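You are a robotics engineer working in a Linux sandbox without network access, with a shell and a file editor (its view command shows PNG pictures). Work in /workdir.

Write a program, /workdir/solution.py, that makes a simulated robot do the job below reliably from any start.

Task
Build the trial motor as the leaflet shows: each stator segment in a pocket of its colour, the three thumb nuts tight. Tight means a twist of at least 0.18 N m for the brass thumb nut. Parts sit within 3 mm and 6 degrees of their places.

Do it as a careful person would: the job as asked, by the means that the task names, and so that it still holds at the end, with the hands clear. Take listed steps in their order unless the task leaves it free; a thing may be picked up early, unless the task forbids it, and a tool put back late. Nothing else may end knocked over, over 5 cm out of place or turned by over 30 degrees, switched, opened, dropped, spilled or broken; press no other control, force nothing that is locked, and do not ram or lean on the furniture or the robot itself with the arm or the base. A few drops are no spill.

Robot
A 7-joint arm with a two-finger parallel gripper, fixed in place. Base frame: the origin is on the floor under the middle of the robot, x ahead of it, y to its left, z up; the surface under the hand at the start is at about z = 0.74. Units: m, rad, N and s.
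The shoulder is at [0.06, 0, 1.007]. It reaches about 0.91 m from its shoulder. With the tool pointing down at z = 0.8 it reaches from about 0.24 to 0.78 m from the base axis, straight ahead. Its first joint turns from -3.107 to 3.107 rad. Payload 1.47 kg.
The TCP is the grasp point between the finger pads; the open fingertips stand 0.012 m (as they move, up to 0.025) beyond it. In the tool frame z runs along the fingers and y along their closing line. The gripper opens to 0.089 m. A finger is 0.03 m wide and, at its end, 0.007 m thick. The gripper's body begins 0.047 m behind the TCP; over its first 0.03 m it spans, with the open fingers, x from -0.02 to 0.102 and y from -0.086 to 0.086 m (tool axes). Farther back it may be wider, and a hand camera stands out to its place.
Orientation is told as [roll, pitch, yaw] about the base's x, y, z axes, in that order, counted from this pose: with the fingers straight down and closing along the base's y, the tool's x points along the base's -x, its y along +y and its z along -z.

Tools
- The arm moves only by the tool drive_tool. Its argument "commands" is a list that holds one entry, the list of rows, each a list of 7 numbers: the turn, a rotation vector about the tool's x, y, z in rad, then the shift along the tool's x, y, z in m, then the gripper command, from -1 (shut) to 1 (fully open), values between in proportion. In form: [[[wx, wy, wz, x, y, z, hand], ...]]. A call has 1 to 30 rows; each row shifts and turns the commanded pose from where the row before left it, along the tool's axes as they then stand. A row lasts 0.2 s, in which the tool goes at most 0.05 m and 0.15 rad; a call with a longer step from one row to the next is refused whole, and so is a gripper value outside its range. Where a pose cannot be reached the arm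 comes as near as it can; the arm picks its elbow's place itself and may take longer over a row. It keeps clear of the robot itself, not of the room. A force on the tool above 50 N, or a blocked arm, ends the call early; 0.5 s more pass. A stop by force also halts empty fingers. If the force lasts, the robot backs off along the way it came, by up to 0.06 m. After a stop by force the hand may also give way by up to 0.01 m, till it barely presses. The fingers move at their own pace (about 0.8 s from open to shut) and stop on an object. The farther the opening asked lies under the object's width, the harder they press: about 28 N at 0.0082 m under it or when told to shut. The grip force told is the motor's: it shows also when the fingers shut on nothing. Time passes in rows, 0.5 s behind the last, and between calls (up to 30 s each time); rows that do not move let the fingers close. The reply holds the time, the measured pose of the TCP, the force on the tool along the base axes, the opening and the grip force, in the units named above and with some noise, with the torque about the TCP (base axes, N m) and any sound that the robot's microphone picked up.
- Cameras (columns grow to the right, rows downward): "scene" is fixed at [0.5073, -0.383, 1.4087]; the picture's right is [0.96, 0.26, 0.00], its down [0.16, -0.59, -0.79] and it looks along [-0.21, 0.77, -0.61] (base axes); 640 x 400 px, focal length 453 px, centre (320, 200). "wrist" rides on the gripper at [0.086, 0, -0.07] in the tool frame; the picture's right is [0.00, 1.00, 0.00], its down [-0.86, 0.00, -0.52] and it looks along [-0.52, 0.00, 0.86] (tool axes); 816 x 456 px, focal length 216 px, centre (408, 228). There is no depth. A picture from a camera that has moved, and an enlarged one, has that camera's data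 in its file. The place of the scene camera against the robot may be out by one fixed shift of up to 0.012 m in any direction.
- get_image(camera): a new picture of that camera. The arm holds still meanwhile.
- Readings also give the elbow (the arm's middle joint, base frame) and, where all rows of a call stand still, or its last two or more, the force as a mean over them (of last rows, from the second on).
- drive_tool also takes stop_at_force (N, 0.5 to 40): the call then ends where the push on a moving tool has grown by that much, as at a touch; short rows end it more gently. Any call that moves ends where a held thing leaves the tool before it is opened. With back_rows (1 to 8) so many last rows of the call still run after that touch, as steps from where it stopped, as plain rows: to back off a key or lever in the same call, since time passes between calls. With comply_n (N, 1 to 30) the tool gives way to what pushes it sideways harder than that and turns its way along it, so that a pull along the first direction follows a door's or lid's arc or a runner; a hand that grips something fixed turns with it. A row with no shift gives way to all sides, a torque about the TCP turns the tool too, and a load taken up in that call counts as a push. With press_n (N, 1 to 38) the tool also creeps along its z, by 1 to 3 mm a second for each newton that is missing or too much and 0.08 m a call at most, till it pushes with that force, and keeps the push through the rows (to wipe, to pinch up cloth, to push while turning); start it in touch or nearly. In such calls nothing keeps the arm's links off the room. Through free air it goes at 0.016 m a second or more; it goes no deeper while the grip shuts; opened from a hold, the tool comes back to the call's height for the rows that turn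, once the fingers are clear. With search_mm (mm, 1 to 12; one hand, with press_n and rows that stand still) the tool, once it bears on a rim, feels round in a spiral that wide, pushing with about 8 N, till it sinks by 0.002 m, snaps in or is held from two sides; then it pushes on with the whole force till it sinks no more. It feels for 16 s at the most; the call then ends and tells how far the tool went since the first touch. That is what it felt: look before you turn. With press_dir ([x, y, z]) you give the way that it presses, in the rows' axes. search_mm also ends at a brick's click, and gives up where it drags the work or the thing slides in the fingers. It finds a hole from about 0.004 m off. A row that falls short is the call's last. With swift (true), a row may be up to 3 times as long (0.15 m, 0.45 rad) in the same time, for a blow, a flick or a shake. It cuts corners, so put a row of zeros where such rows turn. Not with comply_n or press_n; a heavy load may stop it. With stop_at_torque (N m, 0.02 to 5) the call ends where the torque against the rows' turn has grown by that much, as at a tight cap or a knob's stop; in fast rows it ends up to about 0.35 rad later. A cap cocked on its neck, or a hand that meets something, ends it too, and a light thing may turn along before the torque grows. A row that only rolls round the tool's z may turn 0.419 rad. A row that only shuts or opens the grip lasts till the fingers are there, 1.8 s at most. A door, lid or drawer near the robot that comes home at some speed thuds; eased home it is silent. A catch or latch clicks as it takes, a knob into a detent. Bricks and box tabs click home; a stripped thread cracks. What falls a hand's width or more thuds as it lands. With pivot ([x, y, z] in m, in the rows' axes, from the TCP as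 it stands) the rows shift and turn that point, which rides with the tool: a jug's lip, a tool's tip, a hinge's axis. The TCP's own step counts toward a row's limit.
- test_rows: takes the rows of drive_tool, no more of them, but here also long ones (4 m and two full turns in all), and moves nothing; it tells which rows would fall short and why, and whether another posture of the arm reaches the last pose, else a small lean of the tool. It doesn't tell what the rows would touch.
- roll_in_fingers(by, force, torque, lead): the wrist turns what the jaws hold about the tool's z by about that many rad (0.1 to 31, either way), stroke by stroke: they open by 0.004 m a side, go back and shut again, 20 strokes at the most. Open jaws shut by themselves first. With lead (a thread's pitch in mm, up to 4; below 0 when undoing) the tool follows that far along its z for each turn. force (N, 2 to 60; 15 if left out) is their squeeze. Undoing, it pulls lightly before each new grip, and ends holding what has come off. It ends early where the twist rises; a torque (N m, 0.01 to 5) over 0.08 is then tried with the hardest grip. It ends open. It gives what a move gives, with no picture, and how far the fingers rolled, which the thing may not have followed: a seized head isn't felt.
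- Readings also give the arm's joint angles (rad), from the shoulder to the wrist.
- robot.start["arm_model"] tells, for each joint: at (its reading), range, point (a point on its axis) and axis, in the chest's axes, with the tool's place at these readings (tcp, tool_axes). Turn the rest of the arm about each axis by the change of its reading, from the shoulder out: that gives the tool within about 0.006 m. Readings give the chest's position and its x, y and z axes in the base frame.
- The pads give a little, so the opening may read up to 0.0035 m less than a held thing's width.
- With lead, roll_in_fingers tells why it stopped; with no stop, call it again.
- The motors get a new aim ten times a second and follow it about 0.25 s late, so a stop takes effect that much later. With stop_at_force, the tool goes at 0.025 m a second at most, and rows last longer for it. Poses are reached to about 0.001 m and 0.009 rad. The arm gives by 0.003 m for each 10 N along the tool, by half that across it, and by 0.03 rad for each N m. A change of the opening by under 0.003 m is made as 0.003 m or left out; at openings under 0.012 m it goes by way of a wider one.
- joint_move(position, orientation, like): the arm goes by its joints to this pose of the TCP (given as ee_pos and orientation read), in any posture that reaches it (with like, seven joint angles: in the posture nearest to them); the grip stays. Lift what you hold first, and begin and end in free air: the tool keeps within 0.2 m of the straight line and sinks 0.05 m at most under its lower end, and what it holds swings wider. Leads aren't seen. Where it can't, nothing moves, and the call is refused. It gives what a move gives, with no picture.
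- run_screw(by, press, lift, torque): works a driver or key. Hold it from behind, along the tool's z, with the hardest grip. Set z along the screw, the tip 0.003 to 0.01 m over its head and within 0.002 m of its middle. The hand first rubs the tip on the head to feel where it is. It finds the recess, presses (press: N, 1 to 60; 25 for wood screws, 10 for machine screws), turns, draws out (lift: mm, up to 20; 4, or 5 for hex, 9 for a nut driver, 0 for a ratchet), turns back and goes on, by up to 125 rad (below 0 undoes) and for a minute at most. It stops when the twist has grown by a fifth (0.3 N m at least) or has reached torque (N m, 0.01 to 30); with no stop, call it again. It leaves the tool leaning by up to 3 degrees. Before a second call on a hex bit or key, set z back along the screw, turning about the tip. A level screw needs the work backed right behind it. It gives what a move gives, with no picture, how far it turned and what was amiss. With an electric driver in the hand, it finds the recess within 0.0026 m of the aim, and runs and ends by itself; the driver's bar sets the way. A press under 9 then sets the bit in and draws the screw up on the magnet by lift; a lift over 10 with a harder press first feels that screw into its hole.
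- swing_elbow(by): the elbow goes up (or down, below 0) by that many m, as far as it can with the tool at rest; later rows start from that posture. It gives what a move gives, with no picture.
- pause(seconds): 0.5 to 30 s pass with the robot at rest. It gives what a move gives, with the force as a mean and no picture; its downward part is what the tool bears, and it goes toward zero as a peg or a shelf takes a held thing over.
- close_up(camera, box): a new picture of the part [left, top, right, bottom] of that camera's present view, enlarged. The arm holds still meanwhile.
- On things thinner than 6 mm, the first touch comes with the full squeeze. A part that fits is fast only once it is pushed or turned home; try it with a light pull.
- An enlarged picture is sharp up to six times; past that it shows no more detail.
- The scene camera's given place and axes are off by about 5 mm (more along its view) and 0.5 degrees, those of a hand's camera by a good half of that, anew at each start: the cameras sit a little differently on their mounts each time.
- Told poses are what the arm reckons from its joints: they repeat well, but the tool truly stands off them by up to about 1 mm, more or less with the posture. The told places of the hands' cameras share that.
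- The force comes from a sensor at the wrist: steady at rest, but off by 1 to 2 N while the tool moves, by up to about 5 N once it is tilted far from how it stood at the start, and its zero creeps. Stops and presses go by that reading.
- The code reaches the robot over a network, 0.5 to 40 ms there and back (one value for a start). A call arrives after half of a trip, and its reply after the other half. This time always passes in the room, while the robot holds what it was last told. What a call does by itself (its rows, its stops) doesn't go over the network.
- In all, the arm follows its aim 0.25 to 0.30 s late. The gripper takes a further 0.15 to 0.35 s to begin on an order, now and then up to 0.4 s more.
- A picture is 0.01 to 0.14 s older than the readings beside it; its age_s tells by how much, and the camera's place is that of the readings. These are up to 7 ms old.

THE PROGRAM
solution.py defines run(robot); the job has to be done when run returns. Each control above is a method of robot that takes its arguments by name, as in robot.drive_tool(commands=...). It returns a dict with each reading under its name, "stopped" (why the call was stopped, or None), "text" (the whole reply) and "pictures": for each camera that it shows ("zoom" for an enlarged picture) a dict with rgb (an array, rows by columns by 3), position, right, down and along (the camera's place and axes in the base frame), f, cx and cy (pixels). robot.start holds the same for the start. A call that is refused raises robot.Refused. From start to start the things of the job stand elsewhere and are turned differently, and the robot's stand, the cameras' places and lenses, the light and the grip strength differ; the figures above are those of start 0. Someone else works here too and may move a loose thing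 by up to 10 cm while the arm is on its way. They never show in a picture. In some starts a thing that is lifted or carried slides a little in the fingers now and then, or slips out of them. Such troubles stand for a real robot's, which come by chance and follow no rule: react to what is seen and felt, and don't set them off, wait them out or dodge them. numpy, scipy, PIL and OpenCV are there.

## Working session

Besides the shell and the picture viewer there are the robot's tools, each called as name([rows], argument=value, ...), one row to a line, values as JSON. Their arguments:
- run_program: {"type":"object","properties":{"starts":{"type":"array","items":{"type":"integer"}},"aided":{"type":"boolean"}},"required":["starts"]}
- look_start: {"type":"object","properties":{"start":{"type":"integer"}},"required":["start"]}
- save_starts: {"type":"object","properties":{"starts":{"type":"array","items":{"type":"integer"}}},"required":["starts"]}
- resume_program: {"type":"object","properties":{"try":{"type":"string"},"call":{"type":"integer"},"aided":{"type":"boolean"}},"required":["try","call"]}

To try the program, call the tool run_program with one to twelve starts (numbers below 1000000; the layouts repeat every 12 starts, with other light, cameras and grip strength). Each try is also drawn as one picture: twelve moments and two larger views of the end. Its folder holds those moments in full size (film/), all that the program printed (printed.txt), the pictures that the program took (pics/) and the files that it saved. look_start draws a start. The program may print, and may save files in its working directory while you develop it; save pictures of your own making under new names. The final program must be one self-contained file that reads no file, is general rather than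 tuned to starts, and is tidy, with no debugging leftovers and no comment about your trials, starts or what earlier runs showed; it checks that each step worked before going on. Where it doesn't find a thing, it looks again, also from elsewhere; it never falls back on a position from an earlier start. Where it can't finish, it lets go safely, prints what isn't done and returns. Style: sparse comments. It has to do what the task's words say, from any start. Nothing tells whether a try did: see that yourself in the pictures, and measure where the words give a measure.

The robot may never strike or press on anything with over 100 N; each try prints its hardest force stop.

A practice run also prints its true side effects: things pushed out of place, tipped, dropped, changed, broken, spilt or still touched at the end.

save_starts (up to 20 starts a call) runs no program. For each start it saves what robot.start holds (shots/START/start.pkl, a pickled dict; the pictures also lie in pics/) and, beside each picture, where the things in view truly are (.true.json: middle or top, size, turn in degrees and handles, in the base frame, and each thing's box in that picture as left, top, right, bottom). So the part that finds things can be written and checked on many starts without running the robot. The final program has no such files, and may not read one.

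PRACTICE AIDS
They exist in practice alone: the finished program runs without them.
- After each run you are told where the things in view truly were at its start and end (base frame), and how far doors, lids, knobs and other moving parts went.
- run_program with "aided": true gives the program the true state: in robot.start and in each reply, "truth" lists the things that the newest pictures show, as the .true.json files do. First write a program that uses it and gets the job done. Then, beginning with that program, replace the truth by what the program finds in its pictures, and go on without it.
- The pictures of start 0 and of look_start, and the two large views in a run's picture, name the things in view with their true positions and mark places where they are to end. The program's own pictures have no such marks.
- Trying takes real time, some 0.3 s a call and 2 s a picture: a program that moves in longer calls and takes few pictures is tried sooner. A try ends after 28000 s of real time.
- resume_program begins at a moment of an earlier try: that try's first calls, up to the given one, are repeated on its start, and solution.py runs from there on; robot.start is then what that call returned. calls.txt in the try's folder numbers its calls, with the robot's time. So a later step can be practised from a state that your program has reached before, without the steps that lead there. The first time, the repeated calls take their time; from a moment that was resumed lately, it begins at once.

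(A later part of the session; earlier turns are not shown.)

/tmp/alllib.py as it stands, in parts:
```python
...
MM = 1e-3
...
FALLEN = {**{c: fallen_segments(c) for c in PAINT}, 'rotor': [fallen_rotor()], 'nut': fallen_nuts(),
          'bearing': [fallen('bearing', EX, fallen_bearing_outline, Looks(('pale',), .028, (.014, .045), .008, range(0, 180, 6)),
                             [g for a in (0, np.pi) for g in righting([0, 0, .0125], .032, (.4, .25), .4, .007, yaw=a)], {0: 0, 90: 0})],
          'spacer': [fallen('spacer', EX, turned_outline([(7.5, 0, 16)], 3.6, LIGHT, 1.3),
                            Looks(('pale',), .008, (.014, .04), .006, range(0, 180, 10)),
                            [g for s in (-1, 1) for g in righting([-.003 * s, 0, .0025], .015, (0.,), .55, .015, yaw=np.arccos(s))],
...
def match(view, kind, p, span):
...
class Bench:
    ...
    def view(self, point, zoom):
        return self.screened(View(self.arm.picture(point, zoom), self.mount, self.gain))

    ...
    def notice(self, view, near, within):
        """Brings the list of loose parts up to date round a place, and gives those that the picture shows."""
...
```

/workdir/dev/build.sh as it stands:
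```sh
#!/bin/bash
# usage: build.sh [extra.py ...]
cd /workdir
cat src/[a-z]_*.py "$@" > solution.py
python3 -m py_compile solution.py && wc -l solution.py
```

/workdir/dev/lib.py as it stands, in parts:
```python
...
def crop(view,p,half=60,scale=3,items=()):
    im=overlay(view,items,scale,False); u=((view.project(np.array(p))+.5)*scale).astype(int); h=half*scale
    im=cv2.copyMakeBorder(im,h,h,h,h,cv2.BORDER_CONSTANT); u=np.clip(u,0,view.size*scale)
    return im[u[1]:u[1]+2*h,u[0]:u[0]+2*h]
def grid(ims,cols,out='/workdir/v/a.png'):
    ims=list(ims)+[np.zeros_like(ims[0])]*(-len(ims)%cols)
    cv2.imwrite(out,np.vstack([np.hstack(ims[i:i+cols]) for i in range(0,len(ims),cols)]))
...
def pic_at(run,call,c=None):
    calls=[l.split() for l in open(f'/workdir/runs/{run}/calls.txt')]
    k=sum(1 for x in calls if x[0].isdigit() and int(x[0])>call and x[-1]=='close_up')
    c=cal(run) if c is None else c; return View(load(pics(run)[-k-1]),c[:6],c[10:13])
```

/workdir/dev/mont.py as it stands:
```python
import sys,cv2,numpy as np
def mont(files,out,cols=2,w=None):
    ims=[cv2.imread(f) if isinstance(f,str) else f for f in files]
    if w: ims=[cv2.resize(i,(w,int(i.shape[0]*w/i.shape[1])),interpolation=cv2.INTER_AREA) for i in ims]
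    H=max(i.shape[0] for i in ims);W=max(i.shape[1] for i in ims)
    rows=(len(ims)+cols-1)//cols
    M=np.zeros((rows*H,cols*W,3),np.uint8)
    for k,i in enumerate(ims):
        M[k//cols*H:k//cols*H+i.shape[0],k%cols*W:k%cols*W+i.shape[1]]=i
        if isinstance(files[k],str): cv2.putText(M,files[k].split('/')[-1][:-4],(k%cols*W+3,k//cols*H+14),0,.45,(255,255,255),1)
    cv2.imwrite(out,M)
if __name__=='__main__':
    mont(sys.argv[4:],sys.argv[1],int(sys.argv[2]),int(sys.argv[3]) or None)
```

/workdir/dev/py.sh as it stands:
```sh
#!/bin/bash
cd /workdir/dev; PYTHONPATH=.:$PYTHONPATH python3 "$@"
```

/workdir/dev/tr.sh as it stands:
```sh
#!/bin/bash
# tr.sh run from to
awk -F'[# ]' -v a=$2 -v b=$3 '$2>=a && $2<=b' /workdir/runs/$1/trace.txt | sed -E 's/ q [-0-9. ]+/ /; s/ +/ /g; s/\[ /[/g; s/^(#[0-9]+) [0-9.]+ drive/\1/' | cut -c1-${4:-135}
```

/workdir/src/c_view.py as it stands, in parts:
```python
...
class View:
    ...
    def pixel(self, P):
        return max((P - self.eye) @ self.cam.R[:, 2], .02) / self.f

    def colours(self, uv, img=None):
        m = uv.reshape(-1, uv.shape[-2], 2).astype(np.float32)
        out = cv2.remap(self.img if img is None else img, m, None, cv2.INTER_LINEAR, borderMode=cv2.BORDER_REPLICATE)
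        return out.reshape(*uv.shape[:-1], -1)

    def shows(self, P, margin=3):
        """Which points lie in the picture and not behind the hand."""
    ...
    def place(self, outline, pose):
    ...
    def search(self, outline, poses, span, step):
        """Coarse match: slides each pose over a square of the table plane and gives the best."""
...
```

```bash
cd /workdir; dev/build.sh; cut -c1-210 runs/042_start16/log.txt | grep -v "^   roll" | head -150
```

```text
1896 solution.py
   joint_move #18 [-0.5  0.1 -0.   1.6  0.   1.4  1.6]
   joint_move #26 [ 0.7  0.1  0.   1.8 -0.   1.3  0. ]
#34 t76 touch 784.0 expected 784.8
#34 t76 measure_housing mount [ 1.9 -1.2  3.3  0.3 -0.5 -4.4] H [483.9 343.3 740. ] 5.1 studs 65.1 plate 45.0 brybrybry CAL=[0.0019, -0.00123, 0.00331, 0.00025, -0.00055, -0.00443, 0.48392, 0.34326, 0.73999, 0.
#34 t76 take_stock 19 shi87(693,270) rin100(531,135) red98(339,414) yel94(212,519) yel88(193,461) blu91(102,446) red92(602,466) blu94(324,263) red92(366,565) blu77(323,609) yel73(488,517) bea100(385,461) bea100
#38 ---- drop bearing
#40 t100 notice red98(367,565) bea91(385,460) | 19
#40 t100 approach bea91(385,460) lean 0.00 tw 0.9 cost 0.0 open 48 suits 1 rights () true-est [ 0.5 -0.6  0. ] yaw 59.0 tilt 0
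#44 t106 take w32.0 F[ 0.1 -0.2 -0.7] q[-0.2  0.2  0.8]
#48 DROPPED bearing dist 51 ['r113 z8 tilt0', 'r48 z46 tilt45']
#51 t116 notice red95(602,466) blu95(324,263) red92(367,565) red84(339,413) yel82(212,519) yel81(488,517) blu64(323,609) bea100(568,418) | 18
#54 t125 notice shi77(693,269) rin91(531,135) blu95(323,263) yel93(488,516) red89(602,466) bea100(568,418) bea/0/62(276,203) | 20
#54 ---- bearing
#56 t131 notice red95(602,465) yel84(488,515) bea95(568,418) | 20
#56 t131 approach bea95(568,418) lean 0.00 tw 0.1 cost 0.0 open 48 suits 1 rights () true-est [ 0.1 -0.1  0. ] yaw -106.0 tilt 0
#61 t138 take w31.7 F[-0.1  0.1 -0.4] q[-0.3  0.3 -0.1]
#63 t142 measure_load  0.95>0.95 d[-0.2 -0.   0.2] r[0. 0. 0.] w31.7 true-est [0.3 0.2 0.3] yaw -141.0 tilt 0
#65 t146 foot 27.7 F[0.  0.  0.5]
#70 t150 push left 1.6 w31.7
#88 t170 push left 4.2 w0.0
#91 t174 press proud 0.2
#95 ---- drop red
#97 t185 notice yel100(489,516) red92(367,565) blu88(324,609) | 19
#97 t185 approach red92(367,565) lean 0.00 tw 0.4 cost 0.0 open 46 suits 1 rights () true-est [ 0.5 -0.4 -0.1] yaw -141.0 tilt 0
#102 t193 take w30.0 F[-0.2  0.1 -1.5] q[-0.2  0.2  0.3]
#106 DROPPED red dist 32 ['r161 z22 tilt0', 'r171 z22 tilt0', 'r9 z60 tilt0']
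#109 t202 inspect red 0.14 high None true-est [-16.6  32.2   8. ] yaw -167.0 tilt 0
#111 t207 notice blu90(324,263) red78(602,466) yel74(488,517) red71(339,413) | 18
   joint_move #113 [ 0.8  0.1 -0.   1.7  0.   1.3  1.7]
#116 t219 notice shi72(693,269) rin98(531,135) red97(602,465) blu96(324,262) | 19
   fit area 414 start [478.3 331.9 815. ] tilt 10
#120 t229 find_stray [478.3 334.2 770.6] size [43.7 34.5 49.6] true-est [-0.3  1.8  4.6] yaw -167.0 tilt 0
#125 t243 take w30.0 F[-0.4 -0.1 -1.5] q[-0.2  0.1  0.4]
#131 t256 put_down red/-1/100(387,516) q[ 0.  -0.   0.4]
#131 ---- red
#133 t260 notice red93(339,414) red91(387,518) | 20
#133 t260 approach red93(339,414) lean 0.00 tw -0.9 cost 0.0 open 46 suits 1 rights () true-est [-0.1 -1.1 -0.1] yaw -72.0 tilt 0
#139 t269 take w30.0 F[-0.3  0.  -1.2] q[ 0.2 -0.1 -0.8]
#141 t273 measure_load  0.81>0.82 d[ 0.1 -0.  -0.2] r[-0.  -0.   0.2] w30.0 true-est [ 0.9 -0.4 -0.7] yaw -45.0 tilt 0
#143 t278 foot 38.7 F[-0.5  0.3 -0.9]
#146 t281 inspect red 0.93 high 0.8 true-est [ 0.2 -0.2  0. ] yaw -45.0 tilt 0
#153 ---- drop red
#155 t294 notice yel100(489,516) red93(388,518) blu83(324,609) | 19
#155 t294 approach red93(388,518) lean 0.00 tw 0.4 cost 0.0 open 46 suits 1 rights () true-est [-0.2 -0.6 -0.1] yaw -143.0 tilt 0
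#159 t301 take w30.0 F[-0.4  0.1 -1.2] q[ 0.  -0.   0.4]
#163 DROPPED red dist 17 ['r171 z22 tilt0', 'r12 z53 tilt82']
#165 t308 inspect red 0.13 high None true-est [-18.6  48.2   1. ] yaw -135.0 tilt 82
#167 t313 notice blu85(324,263) red73(602,466) yel69(488,516) | 18
#170 t323 notice shi75(693,269) rin100(531,135) red97(602,466) blu96(323,263) spa100(645,70) | 19
   fit area 346 start [469.8 357.4 799. ] tilt 9
#179 t334 find_stray [471.5 358.  755.4] size [40.2 46.4 49.8] true-est [ 4.5 -6.  12.7] yaw -135.0 tilt 82
#184 t345 take RAISES the fingers met something on the way to the red [474.  365.9 835.8] w57.8
#187 t351 notice blu94(324,263) red92(602,466) yel79(488,517) yel66(212,518) blu55(327,608) | 19
#190 t360 notice shi71(693,269) rin94(531,135) blu96(323,263) red91(602,466) | 20
   fit area 362 start [469.8 357.4 799. ] tilt 172
#195 t367 find_stray [472.9 357.7 756.5] size [40.4 46.  49.4] true-est [ 3.1 -5.7 11.8] yaw -134.0 tilt 82
   !! #203 drive_tool stopped in row 1: the force on the tool passed its limit at 50 N (the readings are from after the stop); the c
#204 t385 take RAISES the red has left the fingers [467.2 361.3 836.3] w0.0
#207 t391 notice red95(602,466) blu95(324,263) yel91(212,519) yel80(488,517) | 20
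#210 t400 notice shi72(693,269) rin95(531,135) blu96(323,263) red91(602,466) | 21
   fit area 160 start [469.8 346.1 807. ] tilt 83
#215 t407 find_stray [485.  341.5 766.5] size [51.  38.4 42.4] true-est [1.  1.5 6.3] yaw -99.0 tilt 90
#222 t423 take w37.0 F[-0.5  0.3 -1.3] q[-0.   0.  -2.3]
#227 t436 put_down red/-1/100(335,429) q[ 0.1 -0.  -1.9]
#227 ---- red
#229 t442 notice red93(603,465) | 21
#229 t442 approach red93(603,465) lean 0.00 tw -0.1 cost 0.0 open 46 suits 0 rights () true-est [-0.2  0.1 -0.1] yaw -136.0 tilt 0
#234 t451 take w30.0 F[-0.5  0.3 -1.4] q[-0.3  0.2 -0.1]
#242 t468 put_down red100(276,341) q[ 0.  -0.  -1.6]
#244 t470 notice red/0/93(337,432) red92(275,342) blu82(323,263) | 21
#244 t470 approach red92(275,342) lean 0.00 tw -1.6 cost 0.0 open 46 suits 1 rights () true-est [ 0.8 -0.3 -0.1] yaw -33.0 tilt 0
#248 t478 take w30.0 F[-0.1  0.3 -1.2] q[ 0.   0.  -1.6]
#250 t484 measure_load  0.85>0.85 d[-1.3  0.3 -0.2] r[ 0. -0.  0.] w30.0 true-est [0.5 0.1 0.1] yaw -165.0 tilt 0
#253 t490 foot 38.4 F[-0.6 -0.1 -1.3]
#256 t493 inspect red 0.93 high 0.6 true-est [0.4 1.2 0. ] yaw -165.0 tilt 0
#261 ---- drop red
#264 t509 notice red/0/96(337,433) | 20
#264 t509 approach red/0/96(337,433) lean 0.35 tw -1.9 cost 0.0 open 53 suits 0 rights (1.05, 0.92) true-est [ 0.5 -1.1  0.1] yaw -103.0 tilt 90
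#269 t518 take w37.3 F[-0.1  0.3 -1.9] q[-0.1 -0.5 -1.4]
#274 t534 put_down red100(315,495) q[ 0.5  0.2 -0.3]
#276 t540 notice yel100(212,518) red93(315,496) blu85(323,609) | 20
#276 t540 approach red93(315,496) lean 0.00 tw 1.6 cost 0.0 open 46 suits 1 rights () true-est [ 0.6 -0.4 -0.1] yaw 153.0 tilt 0
#280 t547 take w30.0 F[-0.3  0.3 -1.8] q[-0.7  0.5  1.2]
#284 DROPPED red dist 12 ['r12 z50 tilt90']
#286 t555 inspect red 0.07 high None true-est [ 29.6 -17.8  -2. ] yaw 99.0 tilt 90
   joint_move #288 [ 0.9  0.1 -0.1  1.7  0.   1.3  2. ]
#290 t562 notice blu94(324,263) yel90(539,460) yel85(192,459) yel80(212,519) blu74(322,609) | 20
#293 t570 notice shi74(693,269) rin93(531,135) blu95(323,263) yel68(539,459) | 21
   fit area 494 start [466.9 331.9 783. ] tilt 42
#299 t582 find_stray [472.3 336.1 750.4] size [57.1 34.1 57.7] true-est [ 1.7 -0.1 10.8] yaw 99.0 tilt 90
   !! #305 drive_tool stopped in row 4: the held thing left the tool; the commanded pose is now the measured one
#305 t598 take RAISES the red has left the fingers [446.2 340.4 839.8] w0.0
#308 t607 notice blu94(324,263) yel92(539,460) yel89(213,518) yel80(192,459) | 21
   joint_move #310 [ 0.8  0.1  0.   1.7 -0.   1.3  1.7]
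#313 t618 notice rin96(531,135) blu95(323,263) yel83(539,459) | 22
   fit area 465 start [469.8 334.8 787. ] tilt 31
#317 t628 find_stray [474.9 338.5 749.6] size [54.8 31.5 57. ] true-est [ 0.1  0.5 11.9] yaw 104.0 tilt 90
   !! #322 drive_tool stopped in row 5: the held thing left the tool; the commanded pose is now the measured one
#322 t645 take RAISES the red has left the fingers [444.  340.1 838.6] w0.0
#325 t654 notice yel96(539,460) blu94(324,263) yel91(212,518) yel80(192,459) | 22
#328 t662 notice rin96(531,135) blu96(323,263) yel78(539,459) | 23
   fit area 522 start [472.6 337.6 787. ] tilt 87
#333 t673 find_stray [479.7 343.7 769.2] size [52.7 45.5 38.5] true-est [ 1.3 -1.7  1.6] yaw 110.0 tilt 90
#338 t688 take w54.5 F[ 0.   0.4 -1.3] q[-0.1  0.1 -0.6]
#344 t702 put_down red/-1/100(313,498) q[ 0.1 -0.  -0.7]
#344 ---- red
#346 t706 notice blu83(323,609) red/4/80(313,499) | 24
#348 t713 notice yel94(192,459) yel85(212,518) red/4/81(312,499) | 24
#348 t713 approach red/4/81(312,499) lean 0.56 tw 0.0 cost 0.0 open 46 suits 0 rights (1.05, 0.92, 0.8) true-est [ 2.  -0.9 -5.6] yaw 145.0 tilt 90
#356 t728 take w30.0 F[-0.4  0.5 -1. ] q[ 0.1  0.3 -0.1]
#361 t744 put_down red100(650,148) q[ 0.3  0.1 -0.2]
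#363 t747 notice shi80(692,269) rin100(531,135) red92(652,150) nut90(714,39) spa100(645,70) | 25
#363 t747 approach red92(652,150) lean 0.00 tw -0.0 cost 0.0 open 46 suits 1 rights () true-est [ 0.4 -0.3 -0.1] yaw 16.0 tilt 0
#368 t755 take w30.0 F[-0.1  0.4 -1.5] q[-0.3  0.2 -0.1]
#370 t759 measure_load  0.82>0.86 d[ 0.5 -0.8 -0.1] r[ 0.  -0.  -0.1] w30.0 true-est [ 0.1 -1.  -0.3] yaw 75.0 tilt 0
#375 t768 foot 39.2 F[ 0.   0.3 -1.1]
#378 t770 inspect red 0.89 high 0.2 true-est [ 0.6 -0.8  0. ] yaw 75.0 tilt 0
#385 ---- yellow
#387 t784 notice yel93(539,459) | 24
#387 t784 approach yel93(539,459) lean 0.00 tw -0.2 cost 0.0 open 46 suits 1 rights () true-est [ 0.4 -0.7 -0.1] yaw 54.0 tilt 0
#392 t791 take w30.0 F[ 0.1  0.1 -1.2] q[-0.2  0.2 -0.3]
#394 t795 measure_load  0.84>0.84 d[-0.4 -0.2 -0.1] r[-0.1 -0.   0.1] w30.0 true-est [ 0.5 -0.8  0.3] yaw -5.0 tilt 1
#396 t801 foot 39.1 F[ 0.3  0.2 -1. ]
#399 t803 inspect yellow 0.75 high 0.5 true-est [ 0.6 -0.   0. ] yaw -5.0 tilt 0
#404 ---- drop yellow
   joint_move #406 [ 0.8 -0.  -0.   1.9  0.   1.3  1.3]
#408 t817 notice yel100(213,519) yel94(192,459) | 23
#408 t817 approach yel94(192,459) lean 0.00 tw 0.4 cost 0.0 open 46 suits 1 rights () true-est [ 0.4 -0.9 -0.1] yaw -129.0 tilt 0
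#412 t824 take w30.0 F[ 0.2  0.3 -1.6] q[ 0.3 -0.1  0.5]
#416 DROPPED yellow dist 33 ['r10 z60 tilt0']
#419 t834 inspect yellow 0.11 high None true-est [-28.5  15.1   8. ] yaw -81.0 tilt 0
#421 t839 notice shi73(693,269) rin100(531,135) blu95(323,263) | 23
#424 t847 notice blu89(324,263) | 23
   fit area 366 start [492.4 334.8 819. ] tilt 177
#428 t853 find_stray [487.9 339.9 782.1] size [38.2 36.1 46.1] true-est [ 1.1 -4.9 -5.2] yaw -81.0 tilt 0
#436 t868 take w38.3 F[ 0.3  0.8 -1.6] q[-0.1  0.   1.5]
#441 t880 put_down yel/-1/100(241,420) q[ 0.1 -0.   1.4]
#441 ---- yellow
#443 t884 notice yel97(245,414) yel93(213,519) blu87(103,445) | 24
#443 t884 approach yel93(213,519) lean 0.00 tw 0.4 cost 0.0 open 46 suits 1 rights () true-est [-0.2 -0.3 -0.1] yaw -130.0 tilt 0
#448 t892 take w30.0 F[ 0.1  0.2 -1.5] q[ 0.3 -0.2  0.5]
#450 t896 measure_load  0.83>0.84 d[ 0.4  0.1 -0.1] r[-0. -0. -0.] w30.0 true-est [-0.5 -0.7 -0.1] yaw -125.0 tilt 0
#452 t901 foot 38.3 F[ 0.6  0.6 -1.6]
#455 t904 inspect yellow 0.92 high 1.2 true-est [ 0.5 -0.9  0. ] yaw -125.0 tilt 0
#459 ---- drop yellow
#461 t915 notice yel92(245,414) | 23
#461 t915 approach yel92(245,414) lean 0.00 tw -1.3 cost 0.0 open 46 suits 1 rights () true-est [ 0.9 -0.5 -0.1] yaw -40.0 tilt 0
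#465 t922 take w30.0 F[ 0.1  0.2 -1.4] q[ 0.4 -0.1 -1.2]
#470 DROPPED yellow dist 31 ['r150 z12 tilt90']
#472 t938 inspect yellow 0.08 high None 
```

```bash
cd /workdir; cut -c1-170 runs/042_start16/log.txt | grep -v "^   roll" | tail -n +150 | grep -E "DROPPED|RAISES|fit area|find_stray|!!|----|put_down" | head -70; echo =========; cut -c1-170 runs/042_start39/log.txt | grep -E "DROPPED|RAISES|fit area|find_stray|!!|put_down|~~" | head -110
```

```text
#474 ---- yellow
#487 t975 put_down yel/3/100(228,507) q[ 0.8 -0.5 -1.2]
#503 t1011 put_down yel100(632,179) q[ 0.2  0.1 -0.2]
#528 ---- drop blue
#538 DROPPED blue dist 36 ['r179 z22 tilt0', 'r141 z15 tilt90']
#543 ---- blue
#562 ---- blue
#603 t1171 put_down blu100(324,272) q[0.1 0.  1.6]
#604 ---- blue
#646 t1237 put_down blu100(324,272) q[0.1 0.  1.5]
#647 ---- blue
#690 t1302 put_down blu100(324,272) q[0.2 0.  1.6]
#691 ---- blue
#738 t1372 put_down blu100(324,272) q[0.3 0.  1.5]
#739 ---- blue
#780 t1436 put_down blu100(324,272) q[0.3 0.1 1.5]
#781 ---- blue
#822 t1500 put_down blu100(324,272) q[0.3 0.1 1.5]
#823 ---- blue
#862 t1562 put_down blu100(324,272) q[0.3 0.1 1.5]
#863 ---- blue
#906 t1627 put_down blu100(324,272) q[0.4 0.1 1.5]
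#907 ---- blue
#947 t1690 put_down blu100(324,272) q[0.4 0.1 1.5]
#948 ---- blue
#993 t1757 put_down blu100(324,272) q[0.4 0.1 1.5]
#994 ---- blue
#1035 t1820 put_down blu100(324,272) q[0.4 0.1 1.5]
#1036 ---- blue
#1080 t1887 put_down blu100(324,272) q[0.4 0.1 1.5]
#1081 ---- blue
#1124 t1953 put_down blu100(324,272) q[0.4 0.1 1.5]
#1125 ---- blue
#1164 t2015 put_down blu100(324,272) q[0.4 0.1 1.5]
#1165 ---- blue
#1205 t2077 put_down blu100(324,272) q[0.4 0.1 1.5]
#1206 ---- blue
#1251 t2145 put_down blu100(324,272) q[0.4 0.1 1.5]
=========
#91 DROPPED red dist 23 ['r194 z22 tilt0', 'r11 z50 tilt90']
   fit area 290 start [327.2 424.8 795.3] tilt 171
#104 t191 find_stray [330.4 413.6 760.1] size [44.6 40.4 49.7] true-est [4.6 6.4 5. ] yaw -86.0 tilt 90
   !! #109 drive_tool stopped in row 5: the held thing left the tool; the commanded pose is now the measured one
#109 t203 take RAISES the red has left the fingers [327.3 415.1 841.9] w0.0
   fit area 365 start [335.7 427.6 799.3] tilt 89
#119 t228 find_stray [335.  426.2 759.6] size [52.1 45.8 38.5] true-est [ 1.  -2.2 11.2] yaw -69.0 tilt 90
#129 t254 put_down red/-1/100(171,497) q[-0.1 -0.2  0.4]
#186 t356 put_down red/4/100(188,570) q[ 0.3 -0.2 -1.4]
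#198 t384 put_down red100(70,503) q[-0.1 -0.   0. ]
#212 DROPPED red dist 37 ['r17 z53 tilt74']
   fit area 574 start [363.9 416.3 803.3] tilt 31
#224 t431 find_stray [363.4 422.6 759.9] size [49.2 55.2 56.9] true-est [-4.4 -1.6  4.6] yaw -49.0 tilt 74
   !! #230 drive_tool stopped in row 4: the held thing left the tool; the commanded pose is now the measured one
#230 t444 take RAISES the red has left the fingers [357.1 424.7 846.7] w0.0
   fit area 521 start [363.9 416.3 811.3] tilt 164
#240 t465 find_stray [363.8 414.6 775.7] size [43.4 49.8 52.2] true-est [-3.8  6.4 -8.8] yaw -63.0 tilt 79
#245 t478 take RAISES the red is not between the fingers [364.9 416.  836.3] w56.4
   fit area 311 start [344.1 407.8 803.3] tilt 32
#255 t500 find_stray [348.1 419.3 756.4] size [52.5 54.5 57. ] true-est [-4.1 -4.3  5.1] yaw 35.0 tilt 90
#263 t526 put_down RAISES the table is not felt where it should be [105.9 473.8 777.4] w32.1
#269 t540 put_down red/-1/100(206,329) q[-0.1 -0.   2.3]
#284 t576 put_down red/4/100(281,568) q[-0.1  0.1 -1.1]
#296 t606 put_down red100(236,627) q[ 0.2  0.9 -0.5]
#347 DROPPED yellow dist 52 ['r226 z12 tilt90']
#385 t768 put_down yel100(236,626) q[-0.4 -0.2  0.4]
#395 DROPPED yellow dist 14 ['r39 z63 tilt17']
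   fit area 701 start [318.7 450.3 803.3] tilt 9
#410 t808 find_stray [317.7 450.5 776.2] size [44.3 42.9 49.3] true-est [ 3.3 -5.5  2.2] yaw 35.0 tilt 17
#424 t839 put_down yel/-1/100(129,425) q[ 0.  0. -0.]
#454 DROPPED blue dist 34 ['r59 z60 tilt82']
   fit area 823 start [412.  419.1 815.3] tilt 58
#467 t912 find_stray [404.7 420.1 772.1] size [57.3 47.2 56.1] true-est [-1.7 -0.1 -0.1] yaw -81.0 tilt 82
#472 t925 take RAISES the blue is not between the fingers [390.8 415.2 841.9] w60.8
   fit area 875 start [414.9 422.  811.3] tilt 53
#483 t949 find_stray [407.7 421.  773.6] size [57.7 48.4 57. ] true-est [-2.7 -1.  -3.1] yaw -81.0 tilt 85
#488 t961 take RAISES the blue is not between the fingers [394.2 413.9 847.3] w61.3
   fit area 862 start [414.9 422.  811.3] tilt 123
#499 t985 find_stray [407.2 420.9 772.2] size [57.6 48.1 56.1] true-est [-2.2 -0.9 -1.3] yaw -81.0 tilt 85
#506 t1004 take RAISES the blue is not between the fingers [393.3 414.1 841.3] w59.9
   fit area 872 start [414.9 422.  811.3] tilt 62
#518 t1027 find_stray [407.2 420.5 772.3] size [56.8 46.8 54.8] true-est [-1.2 -0.5 -0.7] yaw -81.0 tilt 86
#523 t1039 take RAISES the blue is not between the fingers [397.9 414.9 845.3] w56.4
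   fit area 875 start [414.9 422.  811.3] tilt 127
#537 t1065 find_stray [409.  422.  773.8] size [57.7 47.7 57. ] true-est [-3.  -2.  -3.3] yaw -81.0 tilt 86
#544 t1081 take RAISES the blue is not between the fingers [393.5 414.5 847.4] w60.8
   fit area 878 start [414.9 422.  811.3] tilt 120
#556 t1109 find_stray [408.8 421.1 772. ] size [57.6 49.7 55.5] true-est [-2.8 -1.1 -0.8] yaw -81.0 tilt 86
#561 t1121 take RAISES the blue is not between the fingers [399.2 414.4 844.6] w58.3
#597 t1190 put_down blu100(175,677) q[ 0.5 -0.5  0.3]
#635 t1267 put_down blu100(231,628) q[-0.4 -0.2  0.4]
   ~~ #728 heard: thud
   ~~ #729 heard: thud
#730 DROPPED spacer dist 49 []
   fit area -58 start [372.4 373.9 847.3] tilt 16
#743 t1450 find_stray none
   fit area -59 start [361.1 379.5 875.3] tilt 20
#791 t1529 find_stray none
   fit area -56 start [279.1 410.7 827.3] tilt 102
#813 t1572 find_stray none
   fit area -101 start [324.3 399.3 791.3] tilt 175
#852 t1642 find_stray none
   fit area -60 start [293.2 396.5 807.3] tilt 100
#883 t1706 find_stray none
   fit area -53 start [383.7 351.3 823.3] tilt 24
#908 t1752 find_stray none
#908 t1752 approach RAISES the spacer is not found in reach [433.4 389.5 954. ] w88.8
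   fit area -96 start [321.5 396.5 807.3] tilt 175
#933 t1801 find_stray none
   fit area -58 start [307.4 467.2 779.3] tilt 14
#970 t1870 find_stray none
   fit area -52 start [276.3 407.8 847.3] tilt 159
#1005 t1947 find_stray none
```

```bash
cd /workdir; dev/tr.sh 042_start39 468 472 | cut -c1-170; dev/tr.sh 042_start39 484 488 | cut -c1-170;  dev/tr.sh 042_start16 196 204 | cut -c1-200; grep -h -o "bea/0/[0-9]*([-0-9,]*)" runs/0*/log.txt | sort | uniq -c | sort -k2 | awk '{printf "%s ", $2}'; grep -h "approach bea/0" runs/0*/log.txt | cut -c1-160
```

```text
#468 13 [391.7 415.2 883.1] [-0.2 0.2 -159.9] F [0.1 0.3 0.4] T [-4. 1. 1.] w60.8 g0 
#469 2 [391.8 415.4 860.4] [-0.2 0.2 -159.9] F [-0.2 0.2 0.1] T [-3. -3. 0.] w60.8 g0 
#470 8 [391.1 415.9 841.7] [-0.2 0.2 -159.9] F [0. 0.4 0.3] T [-7. 0. 0.] w60.8 g0 
#471 1 [390.8 415.1 841.9] [-0.2 0.2 -159.9] F [0. 0.5 0.3] T [-7. 0. 1.] w0.0 g23 
#472 1 [390.8 415.2 841.9] [-0.2 0.2 -159.9] F [0. 0.5 0.3] T [-8. -1. 1.] w60.8 g0 
#484 14 [394.9 413.9 888.6] [0. 20.2 -150. ] F [0. 0.8 0.3] T [-12. 2. -3.] w60.8 g0 
#485 2 [394.3 413.8 866.8] [0. 20.2 -150. ] F [0.1 0.4 0.2] T [-7. 4. -2.] w60.8 g0 
#486 8 [394.2 414. 847.4] [0. 20.2 -150. ] F [0.3 0.5 0.4] T [-10. 7. -1.] w60.8 g0 
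#487 1 [394.2 413.9 847.3] [0. 20.2 -150. ] F [0.2 0.5 0.3] T [-8. 4. -1.] w0.0 g23 
#488 1 [394.2 413.9 847.3] [0. 20.2 -150. ] F [0.4 0.4 0.4] T [-9. 8. 0.] w61.3 g0 
#196 23 [465.9 360.1 860.7] [-0.1 0. 180. ] F [-0.4 0.3 0.5] T [-6. -4. -1.] w61.7 g0 
#197 2 [466.4 359.6 838.1] [-0.1 0. 180. ] F [-0.4 -0.1 0.4] T [-2. -3. -1.] w61.7 g0 
#198 2 [465.3 361. 838. ] [-0.1 0. -180. ] F [-0.4 0.3 0.5] T [-6. -5. -1.] w61.7 g0 
#199 2 [466.2 359.5 838. ] [-0.1 0. 180. ] F [-0.5 0.3 0.6] T [-8. -7. -2.] w61.7 g0 
#200 2 [465.4 360.9 838.2] [0.4 -0.2 180. ] F [-0.2 0.1 0.3] T [-4. -2. -2.] w61.7 g0 
#201 2 [466. 360.2 838.1] [-0.1 0. 180. ] F [-0.3 0.2 0.4] T [-4. -3. 0.] w61.7 g0 
#202 10 [465.7 361.6 817.2] [-0.3 0. 179.9] F [0.1 2.1 1.7] T [4. -6. -6.] w62.0 g1 stopped in row 10: the force on the tool changed by
#203 1 [463.7 363.5 829.9] [-0.4 -0.2 179.1] F [-1.6 -0.3 1.3] T [-9. -6. -4.] w31.7 g0 stopped in row 1: the force on the tool passed 
#204 2 [467.2 361.3 836.3] [-0.5 0.3 -179.8] F [-0.4 0.2 0.3] T [-5. -5. -1.] w0.0 g20 
bea/0/100(149,524) bea/0/62(-56,535) bea/0/62(195,-279) bea/0/62(276,203) bea/0/62(319,83) bea/0/62(367,2) bea/0/62(368,-314) bea/0/62(545,-202) bea/0/62(559,-346) bea/0/62(576,-104) bea/0/62(635,-527) bea/0/62(698,-382) bea/0/62(754,-316) bea/0/62(839,-230) bea/0/62(93,363) bea/0/63(707,-271) bea/0/63(745,-463) bea/0/65(291,-228) bea/0/65(378,-145) bea/0/65(480,-264) bea/0/65(556,-525) bea/0/65(737,-265) bea/0/65(747,-249) bea/0/68(315,145) bea/0/68(700,-324) bea/0/69(-80,355) bea/0/69(432,-251) bea/0/70(149,524) bea/0/71(489,-397) bea/0/71(507,-12) bea/0/72(899,-335) bea/0/73(303,81) bea/0/75(303,212) bea/0/75(311,140) bea/0/76(440,701) bea/0/76(753,-358) bea/0/78(574,-480) bea/0/78(650,-414) bea/0/80(150,524) bea/0/80(311,140) bea/0/80(311,141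) bea/0/83(148,524) bea/0/83(149,524) bea/0/83(310,140) bea/0/86(149,524) bea/0/86(150,524) bea/0/86(151,524) #516 t906 approach bea/0/70(149,524) lean 0.25 tw -0.0 cost 0.0 open 48 suits 0 rights (1.05,) true-est [ 0.7 -0.7  0.3] yaw -9.0 tilt 90
```

```bash
cd /workdir; cat dev/lib.py dev/off.py dev/ed.py; grep -n "bea/0/" runs/*/log.txt | grep -v "149,524\|150,524\|151,524\|148,524" | cut -c1-60 | awk -F: '{print $1, $3}' | head -40
```

```text
import glob, json, pickle, sys, time
SRC=''.join(open(f).read() for f in sorted(glob.glob('/workdir/src/[a-z]_*.py')))
open('/tmp/alllib.py','w').write(SRC)
exec(compile(SRC,'/tmp/alllib.py','exec'))
np.set_printoptions(suppress=True,precision=2,linewidth=170)
def load(f):
    d=json.load(open(f[:-4]+'.json')); d={k:(np.array(v) if isinstance(v,list) else v) for k,v in d.items()}
    d['rgb']=cv2.imread(f)[...,::-1].copy(); return d
def overlay(view,items,scale=1,label=True):
    im=cv2.resize(np.clip(view.img[...,2::-1],0,255).astype(np.uint8),None,fx=scale,fy=scale,interpolation=cv2.INTER_CUBIC)
    for it in items:
        outline,pose,text=(it.kind.outline,it.pose,'%s %.2f'%(it.kind.name,it.score)) if isinstance(it,Part) else it
        rows,P,uv,n=view.place(outline,pose)
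        for u,s in zip((uv+.5)*scale-.5,view.shows(P)):
            if abs(u).max()<9999: cv2.circle(im,(int(round(u[0])),int(round(u[1]))),0 if scale<2 else 1,(255,255,0) if s else (255,0,255),-1)
        u=view.project(pose.p)*scale
        if label and abs(u).max()<9999: cv2.putText(im,text,(int(u[0])-20,int(u[1])+25),0,.42,(255,255,255),1)
    return im
from mont import mont
def truth(s): return json.load(open(f'/workdir/shots/{s%12}/pics/000_scene.true.json'))['things']
CAL0=np.load('/workdir/dev/cal_0.npy')
def views_of(run,cal=CAL0): return {int(f.split('/')[-1][:3]):View(load(f),cal[:6],cal[10:13]) for f in sorted(glob.glob(f'/workdir/runs/{run}/pics/*zoom.png'))}
def circle(views,pose,c,r,z,mix=ANY,about=0,half=np.pi,side=None,reaches=(1.5,1,.6,.4),fix=None):
    x=np.array([c[0],c[1],z,r],float)
    for reach in reaches:
        def ol(eye,x=x):
            ab,hf=(about,half) if side is None else (bearing_of(side*(eye-np.r_[x[:2],0]*MM)),1.5)
            rows=arc(x[3],x[2],mix,60,ab,hf); rows[:,:2]+=x[:2]*MM; return rows
        E=[(v,e) for v in views for e in [v.edges(ol,pose,reach*MM)] if e and len(e[0])>3]
        D=[unit((e[0]-np.r_[x[:2],0]*MM)*FLAT) for v,e in E]
        def f(y): return np.concatenate([((e[1]-v.project(pose((d*y[3]+y[:3])*MM)))*e[2]).sum(1) for (v,e),d in zip(E,D)]+[(y-x)*(.05 if fix is None else np.array(fix)*100+.05)])
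        s=least_squares(f,x,loss='cauchy',f_scale=.5); x=s.x
    return 'r_c %.2f ang %.2f z %.2f r %.2f  inl %d/%d'%(norm(x[:2]),np.degrees(bearing_of(x)),x[2],x[3],(abs(s.fun)<.8).sum(),60*len(views))
import re
def cal(run):
    return np.array(json.loads(re.search(r'CAL=(\[.*\])',open(f'/workdir/runs/{run}/log.txt').read()).group(1)))
def sweep_views(run,n=8,first=0):
    c=cal(run); fs=sorted(glob.glob(f'/workdir/runs/{run}/pics/*zoom.png'),key=lambda f:int(f.split('/')[-1].split('_')[0]))[first:first+n]
    return [View(load(f),c[:6],c[10:13]) for f in fs]
def crop(view,p,half=60,scale=3,items=()):
    im=overlay(view,items,scale,False); u=((view.project(np.array(p))+.5)*scale).astype(int); h=half*scale
    im=cv2.copyMakeBorder(im,h,h,h,h,cv2.BORDER_CONSTANT); u=np.clip(u,0,view.size*scale)
    return im[u[1]:u[1]+2*h,u[0]:u[0]+2*h]
def grid(ims,cols,out='/workdir/v/a.png'):
    ims=list(ims)+[np.zeros_like(ims[0])]*(-len(ims)%cols)
    cv2.imwrite(out,np.vstack([np.hstack(ims[i:i+cols]) for i in range(0,len(ims),cols)]))
def pics(run): return sorted(glob.glob(f'/workdir/runs/{run}/pics/*zoom.png'),key=lambda f:int(f.split('/')[-1].split('_')[0]))
def pic_at(run,call,c=None):
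    calls=[l.split() for l in open(f'/workdir/runs/{run}/calls.txt')]
    k=sum(1 for x in calls if x[0].isdigit() and int(x[0])>call and x[-1]=='close_up')
    c=cal(run) if c is None else c; return View(load(pics(run)[-k-1]),c[:6],c[10:13])
from lib import *
def U(v): return None if v is None else Pose(np.array(v[:3]),rot(v[3:]))
class R0:
    Refused=KeyError
def job_at(run,call,shot=0):
    r=R0(); r.start=pickle.load(open(f'/workdir/shots/{shot}/start.pkl','rb')); s=Job(r)
    d=[json.loads(l.split(' ',1)[1]) for l in open(f'/workdir/runs/{run}/states.txt') if l.startswith(f'{call} ')][-1]
    L=lambda ps:[Part(KINDS[n] if i<0 else FALLEN[n][i],U(v)) for n,i,v in ps]
    s.mount,s.gain,s.table=np.array(d['mount']),np.array(d['gain']),d['table']; s.housing,s.plate,s.studs,s.leaflet=map(U,d['poses'])
    s.pockets=[U(x) for x in d['pockets']]; s.colours=d['colours']; s.loose,s.stands,s.built=L(d['loose']),L(d['stands']),L(d['built'])
    s.known_top=[np.array(x) for x in d['top']]; s.may_lie=set(d['lie'])
    return s
def sub(f,a,b):
    f='/workdir/'+('src/'+f if '/' not in f else f); s=open(f).read(); assert s.count(a)==1,(f,a,s.count(a)); open(f,'w').write(s.replace(a,b))
def cut(f,a,b,new):
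    f='/workdir/'+('src/'+f if '/' not in f else f); s=open(f).read(); i=s.index(a); j=s.index(b,i) if b else len(s); open(f,'w').write(s[:i]+new+s[j:])
runs/029_start11/log.txt #51 t115 notice yel88(129,539) r
runs/029_start11/log.txt #53 t120 notice blu85(372,691) r
runs/029_start11/log.txt #292 t549 notice blu85(190,414)
runs/033_start41/log.txt #615 t1038 take_stock 3 bea/0/6
runs/033_start41/log.txt #640 t1093 notice bea/0/75(303,
runs/033_start41/log.txt #642 t1097 notice bea/0/62(319,
runs/033_start41/log.txt #644 t1102 notice bea/0/62(367,
runs/033_start41/log.txt #648 t1110 notice bea/0/65(378,
runs/033_start41/log.txt #652 t1117 notice bea/0/69(432,
runs/033_start41/log.txt #656 t1124 notice bea/0/65(291,
runs/033_start41/log.txt #658 t1131 notice bea/0/62(195,
runs/033_start41/log.txt #669 t1153 notice bea/0/62(559,
runs/033_start41/log.txt #673 t1161 notice bea/0/78(574,
runs/033_start41/log.txt #685 t1193 notice bea/0/65(737,
runs/033_start41/log.txt #692 t1211 notice bea/0/62(698,
runs/033_start41/log.txt #696 t1222 notice bea/0/63(707,
runs/033_start41/log.txt #698 t1226 notice bea/0/62(754,
runs/033_start41/log.txt #705 t1242 notice bea/0/65(747,
runs/033_start41/log.txt #707 t1246 notice bea/0/62(368,
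runs/033_start41/log.txt #714 t1260 notice bea/0/62(839,
runs/033_start41/log.txt #721 t1276 notice bea/0/78(650,
runs/033_start41/log.txt #725 t1287 notice bea/0/76(753,
runs/033_start41/log.txt #731 t1304 notice bea/0/65(556,
runs/033_start41/log.txt #764 t1365 take_stock 4 bea/0/7
runs/033_start41/log.txt #799 t1422 take_stock 4 bea/0/7
runs/033_start41/log.txt #803 t1436 notice bea/0/71(507,
runs/033_start41/log.txt #852 t1526 take_stock 3 bea/0/6
runs/033_start41/log.txt #884 t1586 take_stock 4 bea/0/6
runs/042_start16/log.txt #54 t125 notice shi77(693,269) r
runs/042_start16/log.txt #606 t1175 notice blu73(326,269
runs/042_start16/log.txt #783 t1440 notice blu87(323,272
runs/042_start16/log.txt #825 t1504 notice blu86(322,271
runs/042_start16/log.txt #909 t1631 notice blu86(323,272
runs/042_start16/log.txt #950 t1694 notice blu86(324,272
```

```bash
cd /workdir; cat > dev/t1.py <<'E'
from lib import *
ims=[]
for run,call,p in [('042_start16',53,(276,203)),('042_start16',54,(276,203)),('033_start41',640,(303,212)),('033_start41',642,(319,83)),('033_start41',644,(367,2)),('033_start41',648,(378,-145)),('033_start41',673,(574,-480)),('029_start11',51,(311,140))]:
    v=pic_at(run,call); ims.append(crop(v,[p[0]*MM,p[1]*MM,.75],110,1))
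grid(ims,4)
E
dev/py.sh t1.py; grep -h "bea/0/" runs/029_start11/log.txt | cut -c1-250
```

```text
#51 t115 notice yel88(129,539) red87(122,694) blu72(190,414) bea100(120,465) bea/0/69(-80,355) | 21
#53 t120 notice blu85(372,691) red85(336,555) bea92(322,635) bea/0/76(440,701) | 22
#292 t549 notice blu85(190,414) bea98(120,465) bea/0/62(93,363) | 16
```

View /workdir/v/a.png

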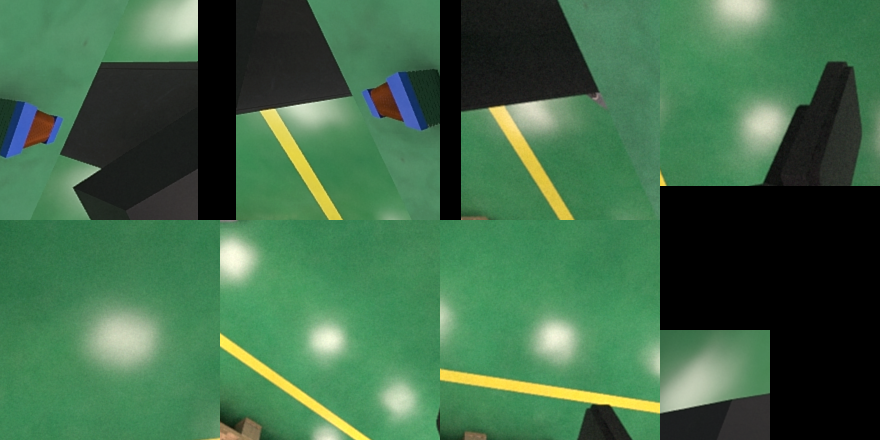

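```bash
cd /workdir; grep -l "bea/0/.*(1[45][0-9],524)\|bea/0/.*(31[01],14[01])" runs/*/log.txt; grep -n "bea/0/[0-9]*(1[45][0-9],524)\|bea/0/[0-9]*(31[01],14[01])" runs/*/log.txt | cut -c1-130; cat > dev/t1.py <<'E'
from lib import *
import re,os
def crisp(view,outline,pose):
    _,P,uv,n=view.place(outline,pose); k=view.shows(P); uv,n=uv[k],n[k]
    s=np.arange(-6,6.1,1.); prof=view.colours(uv[:,None]+s[:,None]*n[:,None])[...,:3].mean(-1)
    steep=abs(prof[:,3:]-prof[:,:-3]).max(1); return np.percentile(steep,[50,75]),np.percentile(steep/(np.ptp(prof,axis=1)+5),[50,75])
for f in sorted(glob.glob('/workdir/runs/*/log.txt')):
    run=f.split('/')[-2]; k=0
    for l in open(f):
        m=re.search(r'^#(\d+) .*notice.* bea/0/(\d+)\((-?\d+),(-?\d+)\)',l)
        if m and k<7:
            k+=1
            try: v=pic_at(run,int(m[1]))
            except Exception as e: print(run,'nocal'); break
            p=np.array([int(m[3])*MM,int(m[4])*MM,.74]); kind=FALLEN['bearing'][0]
            r=match(v,kind,p,.004); print(run,m[1],m[2],p[:2],'%.2f'%r.score,*crisp(v,kind.outline,r.pose),'px %.2f'%(v.pixel(p)*1e3))
E
dev/py.sh t1.py
```

```text
runs/026_start0/log.txt
runs/042_start16/log.txt
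runs/026_start0/log.txt:24:#445 t725 take_stock 4 bea/0/100(149,524) nut84(566,-30) nut/1/83(560,85) nut/1/89(526,141) sta100(608,
runs/026_start0/log.txt:28:#454 t749 notice bea/0/86(150,524) | 4
runs/026_start0/log.txt:30:#458 t759 notice bea/0/86(150,524) | 4
runs/026_start0/log.txt:32:#462 t769 notice bea/0/86(150,524) | 4
runs/026_start0/log.txt:34:#466 t778 notice bea/0/86(149,524) | 4
runs/026_start0/log.txt:36:#470 t789 notice bea/0/86(149,524) | 4
runs/026_start0/log.txt:38:#474 t799 notice bea/0/86(151,524) | 4
runs/026_start0/log.txt:40:#478 t809 notice bea/0/86(151,524) | 4
runs/026_start0/log.txt:44:#482 t819 notice bea/0/86(150,524) | 4
runs/026_start0/log.txt:46:#486 t829 notice bea/0/83(149,524) | 4
runs/026_start0/log.txt:48:#490 t839 notice bea/0/86(149,524) | 4
runs/026_start0/log.txt:50:#494 t849 notice bea/0/83(148,524) | 4
runs/026_start0/log.txt:52:#498 t859 notice bea/0/86(149,524) | 4
runs/026_start0/log.txt:54:#502 t870 notice bea/0/86(149,524) | 4
runs/026_start0/log.txt:56:#506 t880 notice bea/0/86(151,524) | 4
runs/026_start0/log.txt:58:#510 t890 notice bea/0/83(149,524) | 4
runs/026_start0/log.txt:62:#514 t900 notice bea/0/80(150,524) | 4
runs/026_start0/log.txt:63:#516 t906 notice bea/0/70(149,524) | 4
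runs/026_start0/log.txt:64:#516 t906 approach bea/0/70(149,524) lean 0.25 tw -0.0 cost 0.0 open 48 suits 0 rights (1.05,) true-est
runs/042_start16/log.txt:268:#783 t1440 notice blu87(323,272) bea/0/83(310,140) | 23
runs/042_start16/log.txt:285:#825 t1504 notice blu86(322,271) bea/0/80(311,140) | 23
runs/042_start16/log.txt:319:#909 t1631 notice blu86(323,272) bea/0/80(311,141) | 23
runs/042_start16/log.txt:336:#950 t1694 notice blu86(324,272) bea/0/75(311,140) | 23
026_start0 nocal
029_start11 51 69 [-0.08  0.35] 0.38 [17.54 69.  ] [0.43 0.77] px 1.11
029_start11 53 76 [0.44 0.7 ] 0.76 [115.08 125.57] [0.93 0.95] px 0.34
029_start11 292 62 [0.09 0.36] 0.44 [12.51 14.93] [0.28 0.34] px 0.57
033_start41 640 75 [0.3  0.21] 0.75 [ 15.17 135.31] [0.39 0.84] px 0.83
033_start41 642 62 [0.32 0.08] 0.69 [15.52 89.81] [0.36 0.75] px 0.55
033_start41 644 62 [0.37 0.  ] 0.53 [11.2  12.95] [0.33 0.36] px 0.44
033_start41 648 65 [ 0.38 -0.14] 0.59 [21.29 22.91] [0.33 0.36] px 1.07
033_start41 652 69 [ 0.43 -0.25] 0.38 [ 8.64 10.89] [0.36 0.42] px 0.35
033_start41 656 62 [ 0.55 -0.2 ] 0.56 [40.19 44.93] [0.82 0.85] px 0.65
033_start41 658 62 [ 0.2  -0.28] 0.66 [ 9.41 11.04] [0.36 0.39] px 0.36
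042_start16 54 62 [0.28 0.2 ] 0.62 [ 15.04 144.88] [0.29 0.94] px 0.83
042_start16 606 68 [0.32 0.14] 0.75 [56.29 63.98] [0.87 0.89] px 0.40
042_start16 783 83 [0.31 0.14] 0.83 [56.53 68.06] [0.86 0.9 ] px 0.40
042_start16 825 80 [0.31 0.14] 0.80 [59.44 66.85] [0.88 0.9 ] px 0.40
042_start16 909 80 [0.31 0.14] 0.75 [61.03 66.74] [0.87 0.91] px 0.40
042_start16 950 75 [0.31 0.14] 0.75 [60.04 67.37] [0.87 0.91] px 0.40
```

```bash
cd /workdir; cat > dev/t2.py <<'E'
from lib import *
ims=[]
for run,call,p in [('042_start16',783,(310,140)),('042_start16',606,(315,145)),('029_start11',53,(440,701)),('033_start41',656,(550,-200))]:
    v=pic_at(run,call); ims.append(crop(v,[p[0]*MM,p[1]*MM,.75],110,1))
grid(ims,4)
E
dev/py.sh t2.py; ls runs | tr '\n' ' '
```

```text
002_start10 003_start10 004_start10 005_start0 007_start13 007_start14 007_start16 007_start17 007_start18 007_start19 007_start20 007_start21 008_start0 009_start0 010_start0 011_start0 012_start0 013_start0 014_start0 015_start0 016_start0 017_start3 017_start9 018_start1 018_start10 018_start2 018_start4 018_start7 018_start8 019_start1 020_start8 021_start0 021_start1 021_start11 021_start5 021_start6 021_start8 022_start1 023_start0 023_start11 023_start3 023_start5 023_start6 023_start8 024_start11 025_start0 026_start0 027_start0 028_start0 029_start1 029_start11 029_start6 029_start7 030_start6 031_start14 031_start16 031_start21 031_start22 032_start16 032_start3 033_start39 033_start41 033_start42 033_start46 034_start41 035_start41 036_start41 037_start41 038_start41 039_start41 040_start41 041_start41 042_start16 042_start39 
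```

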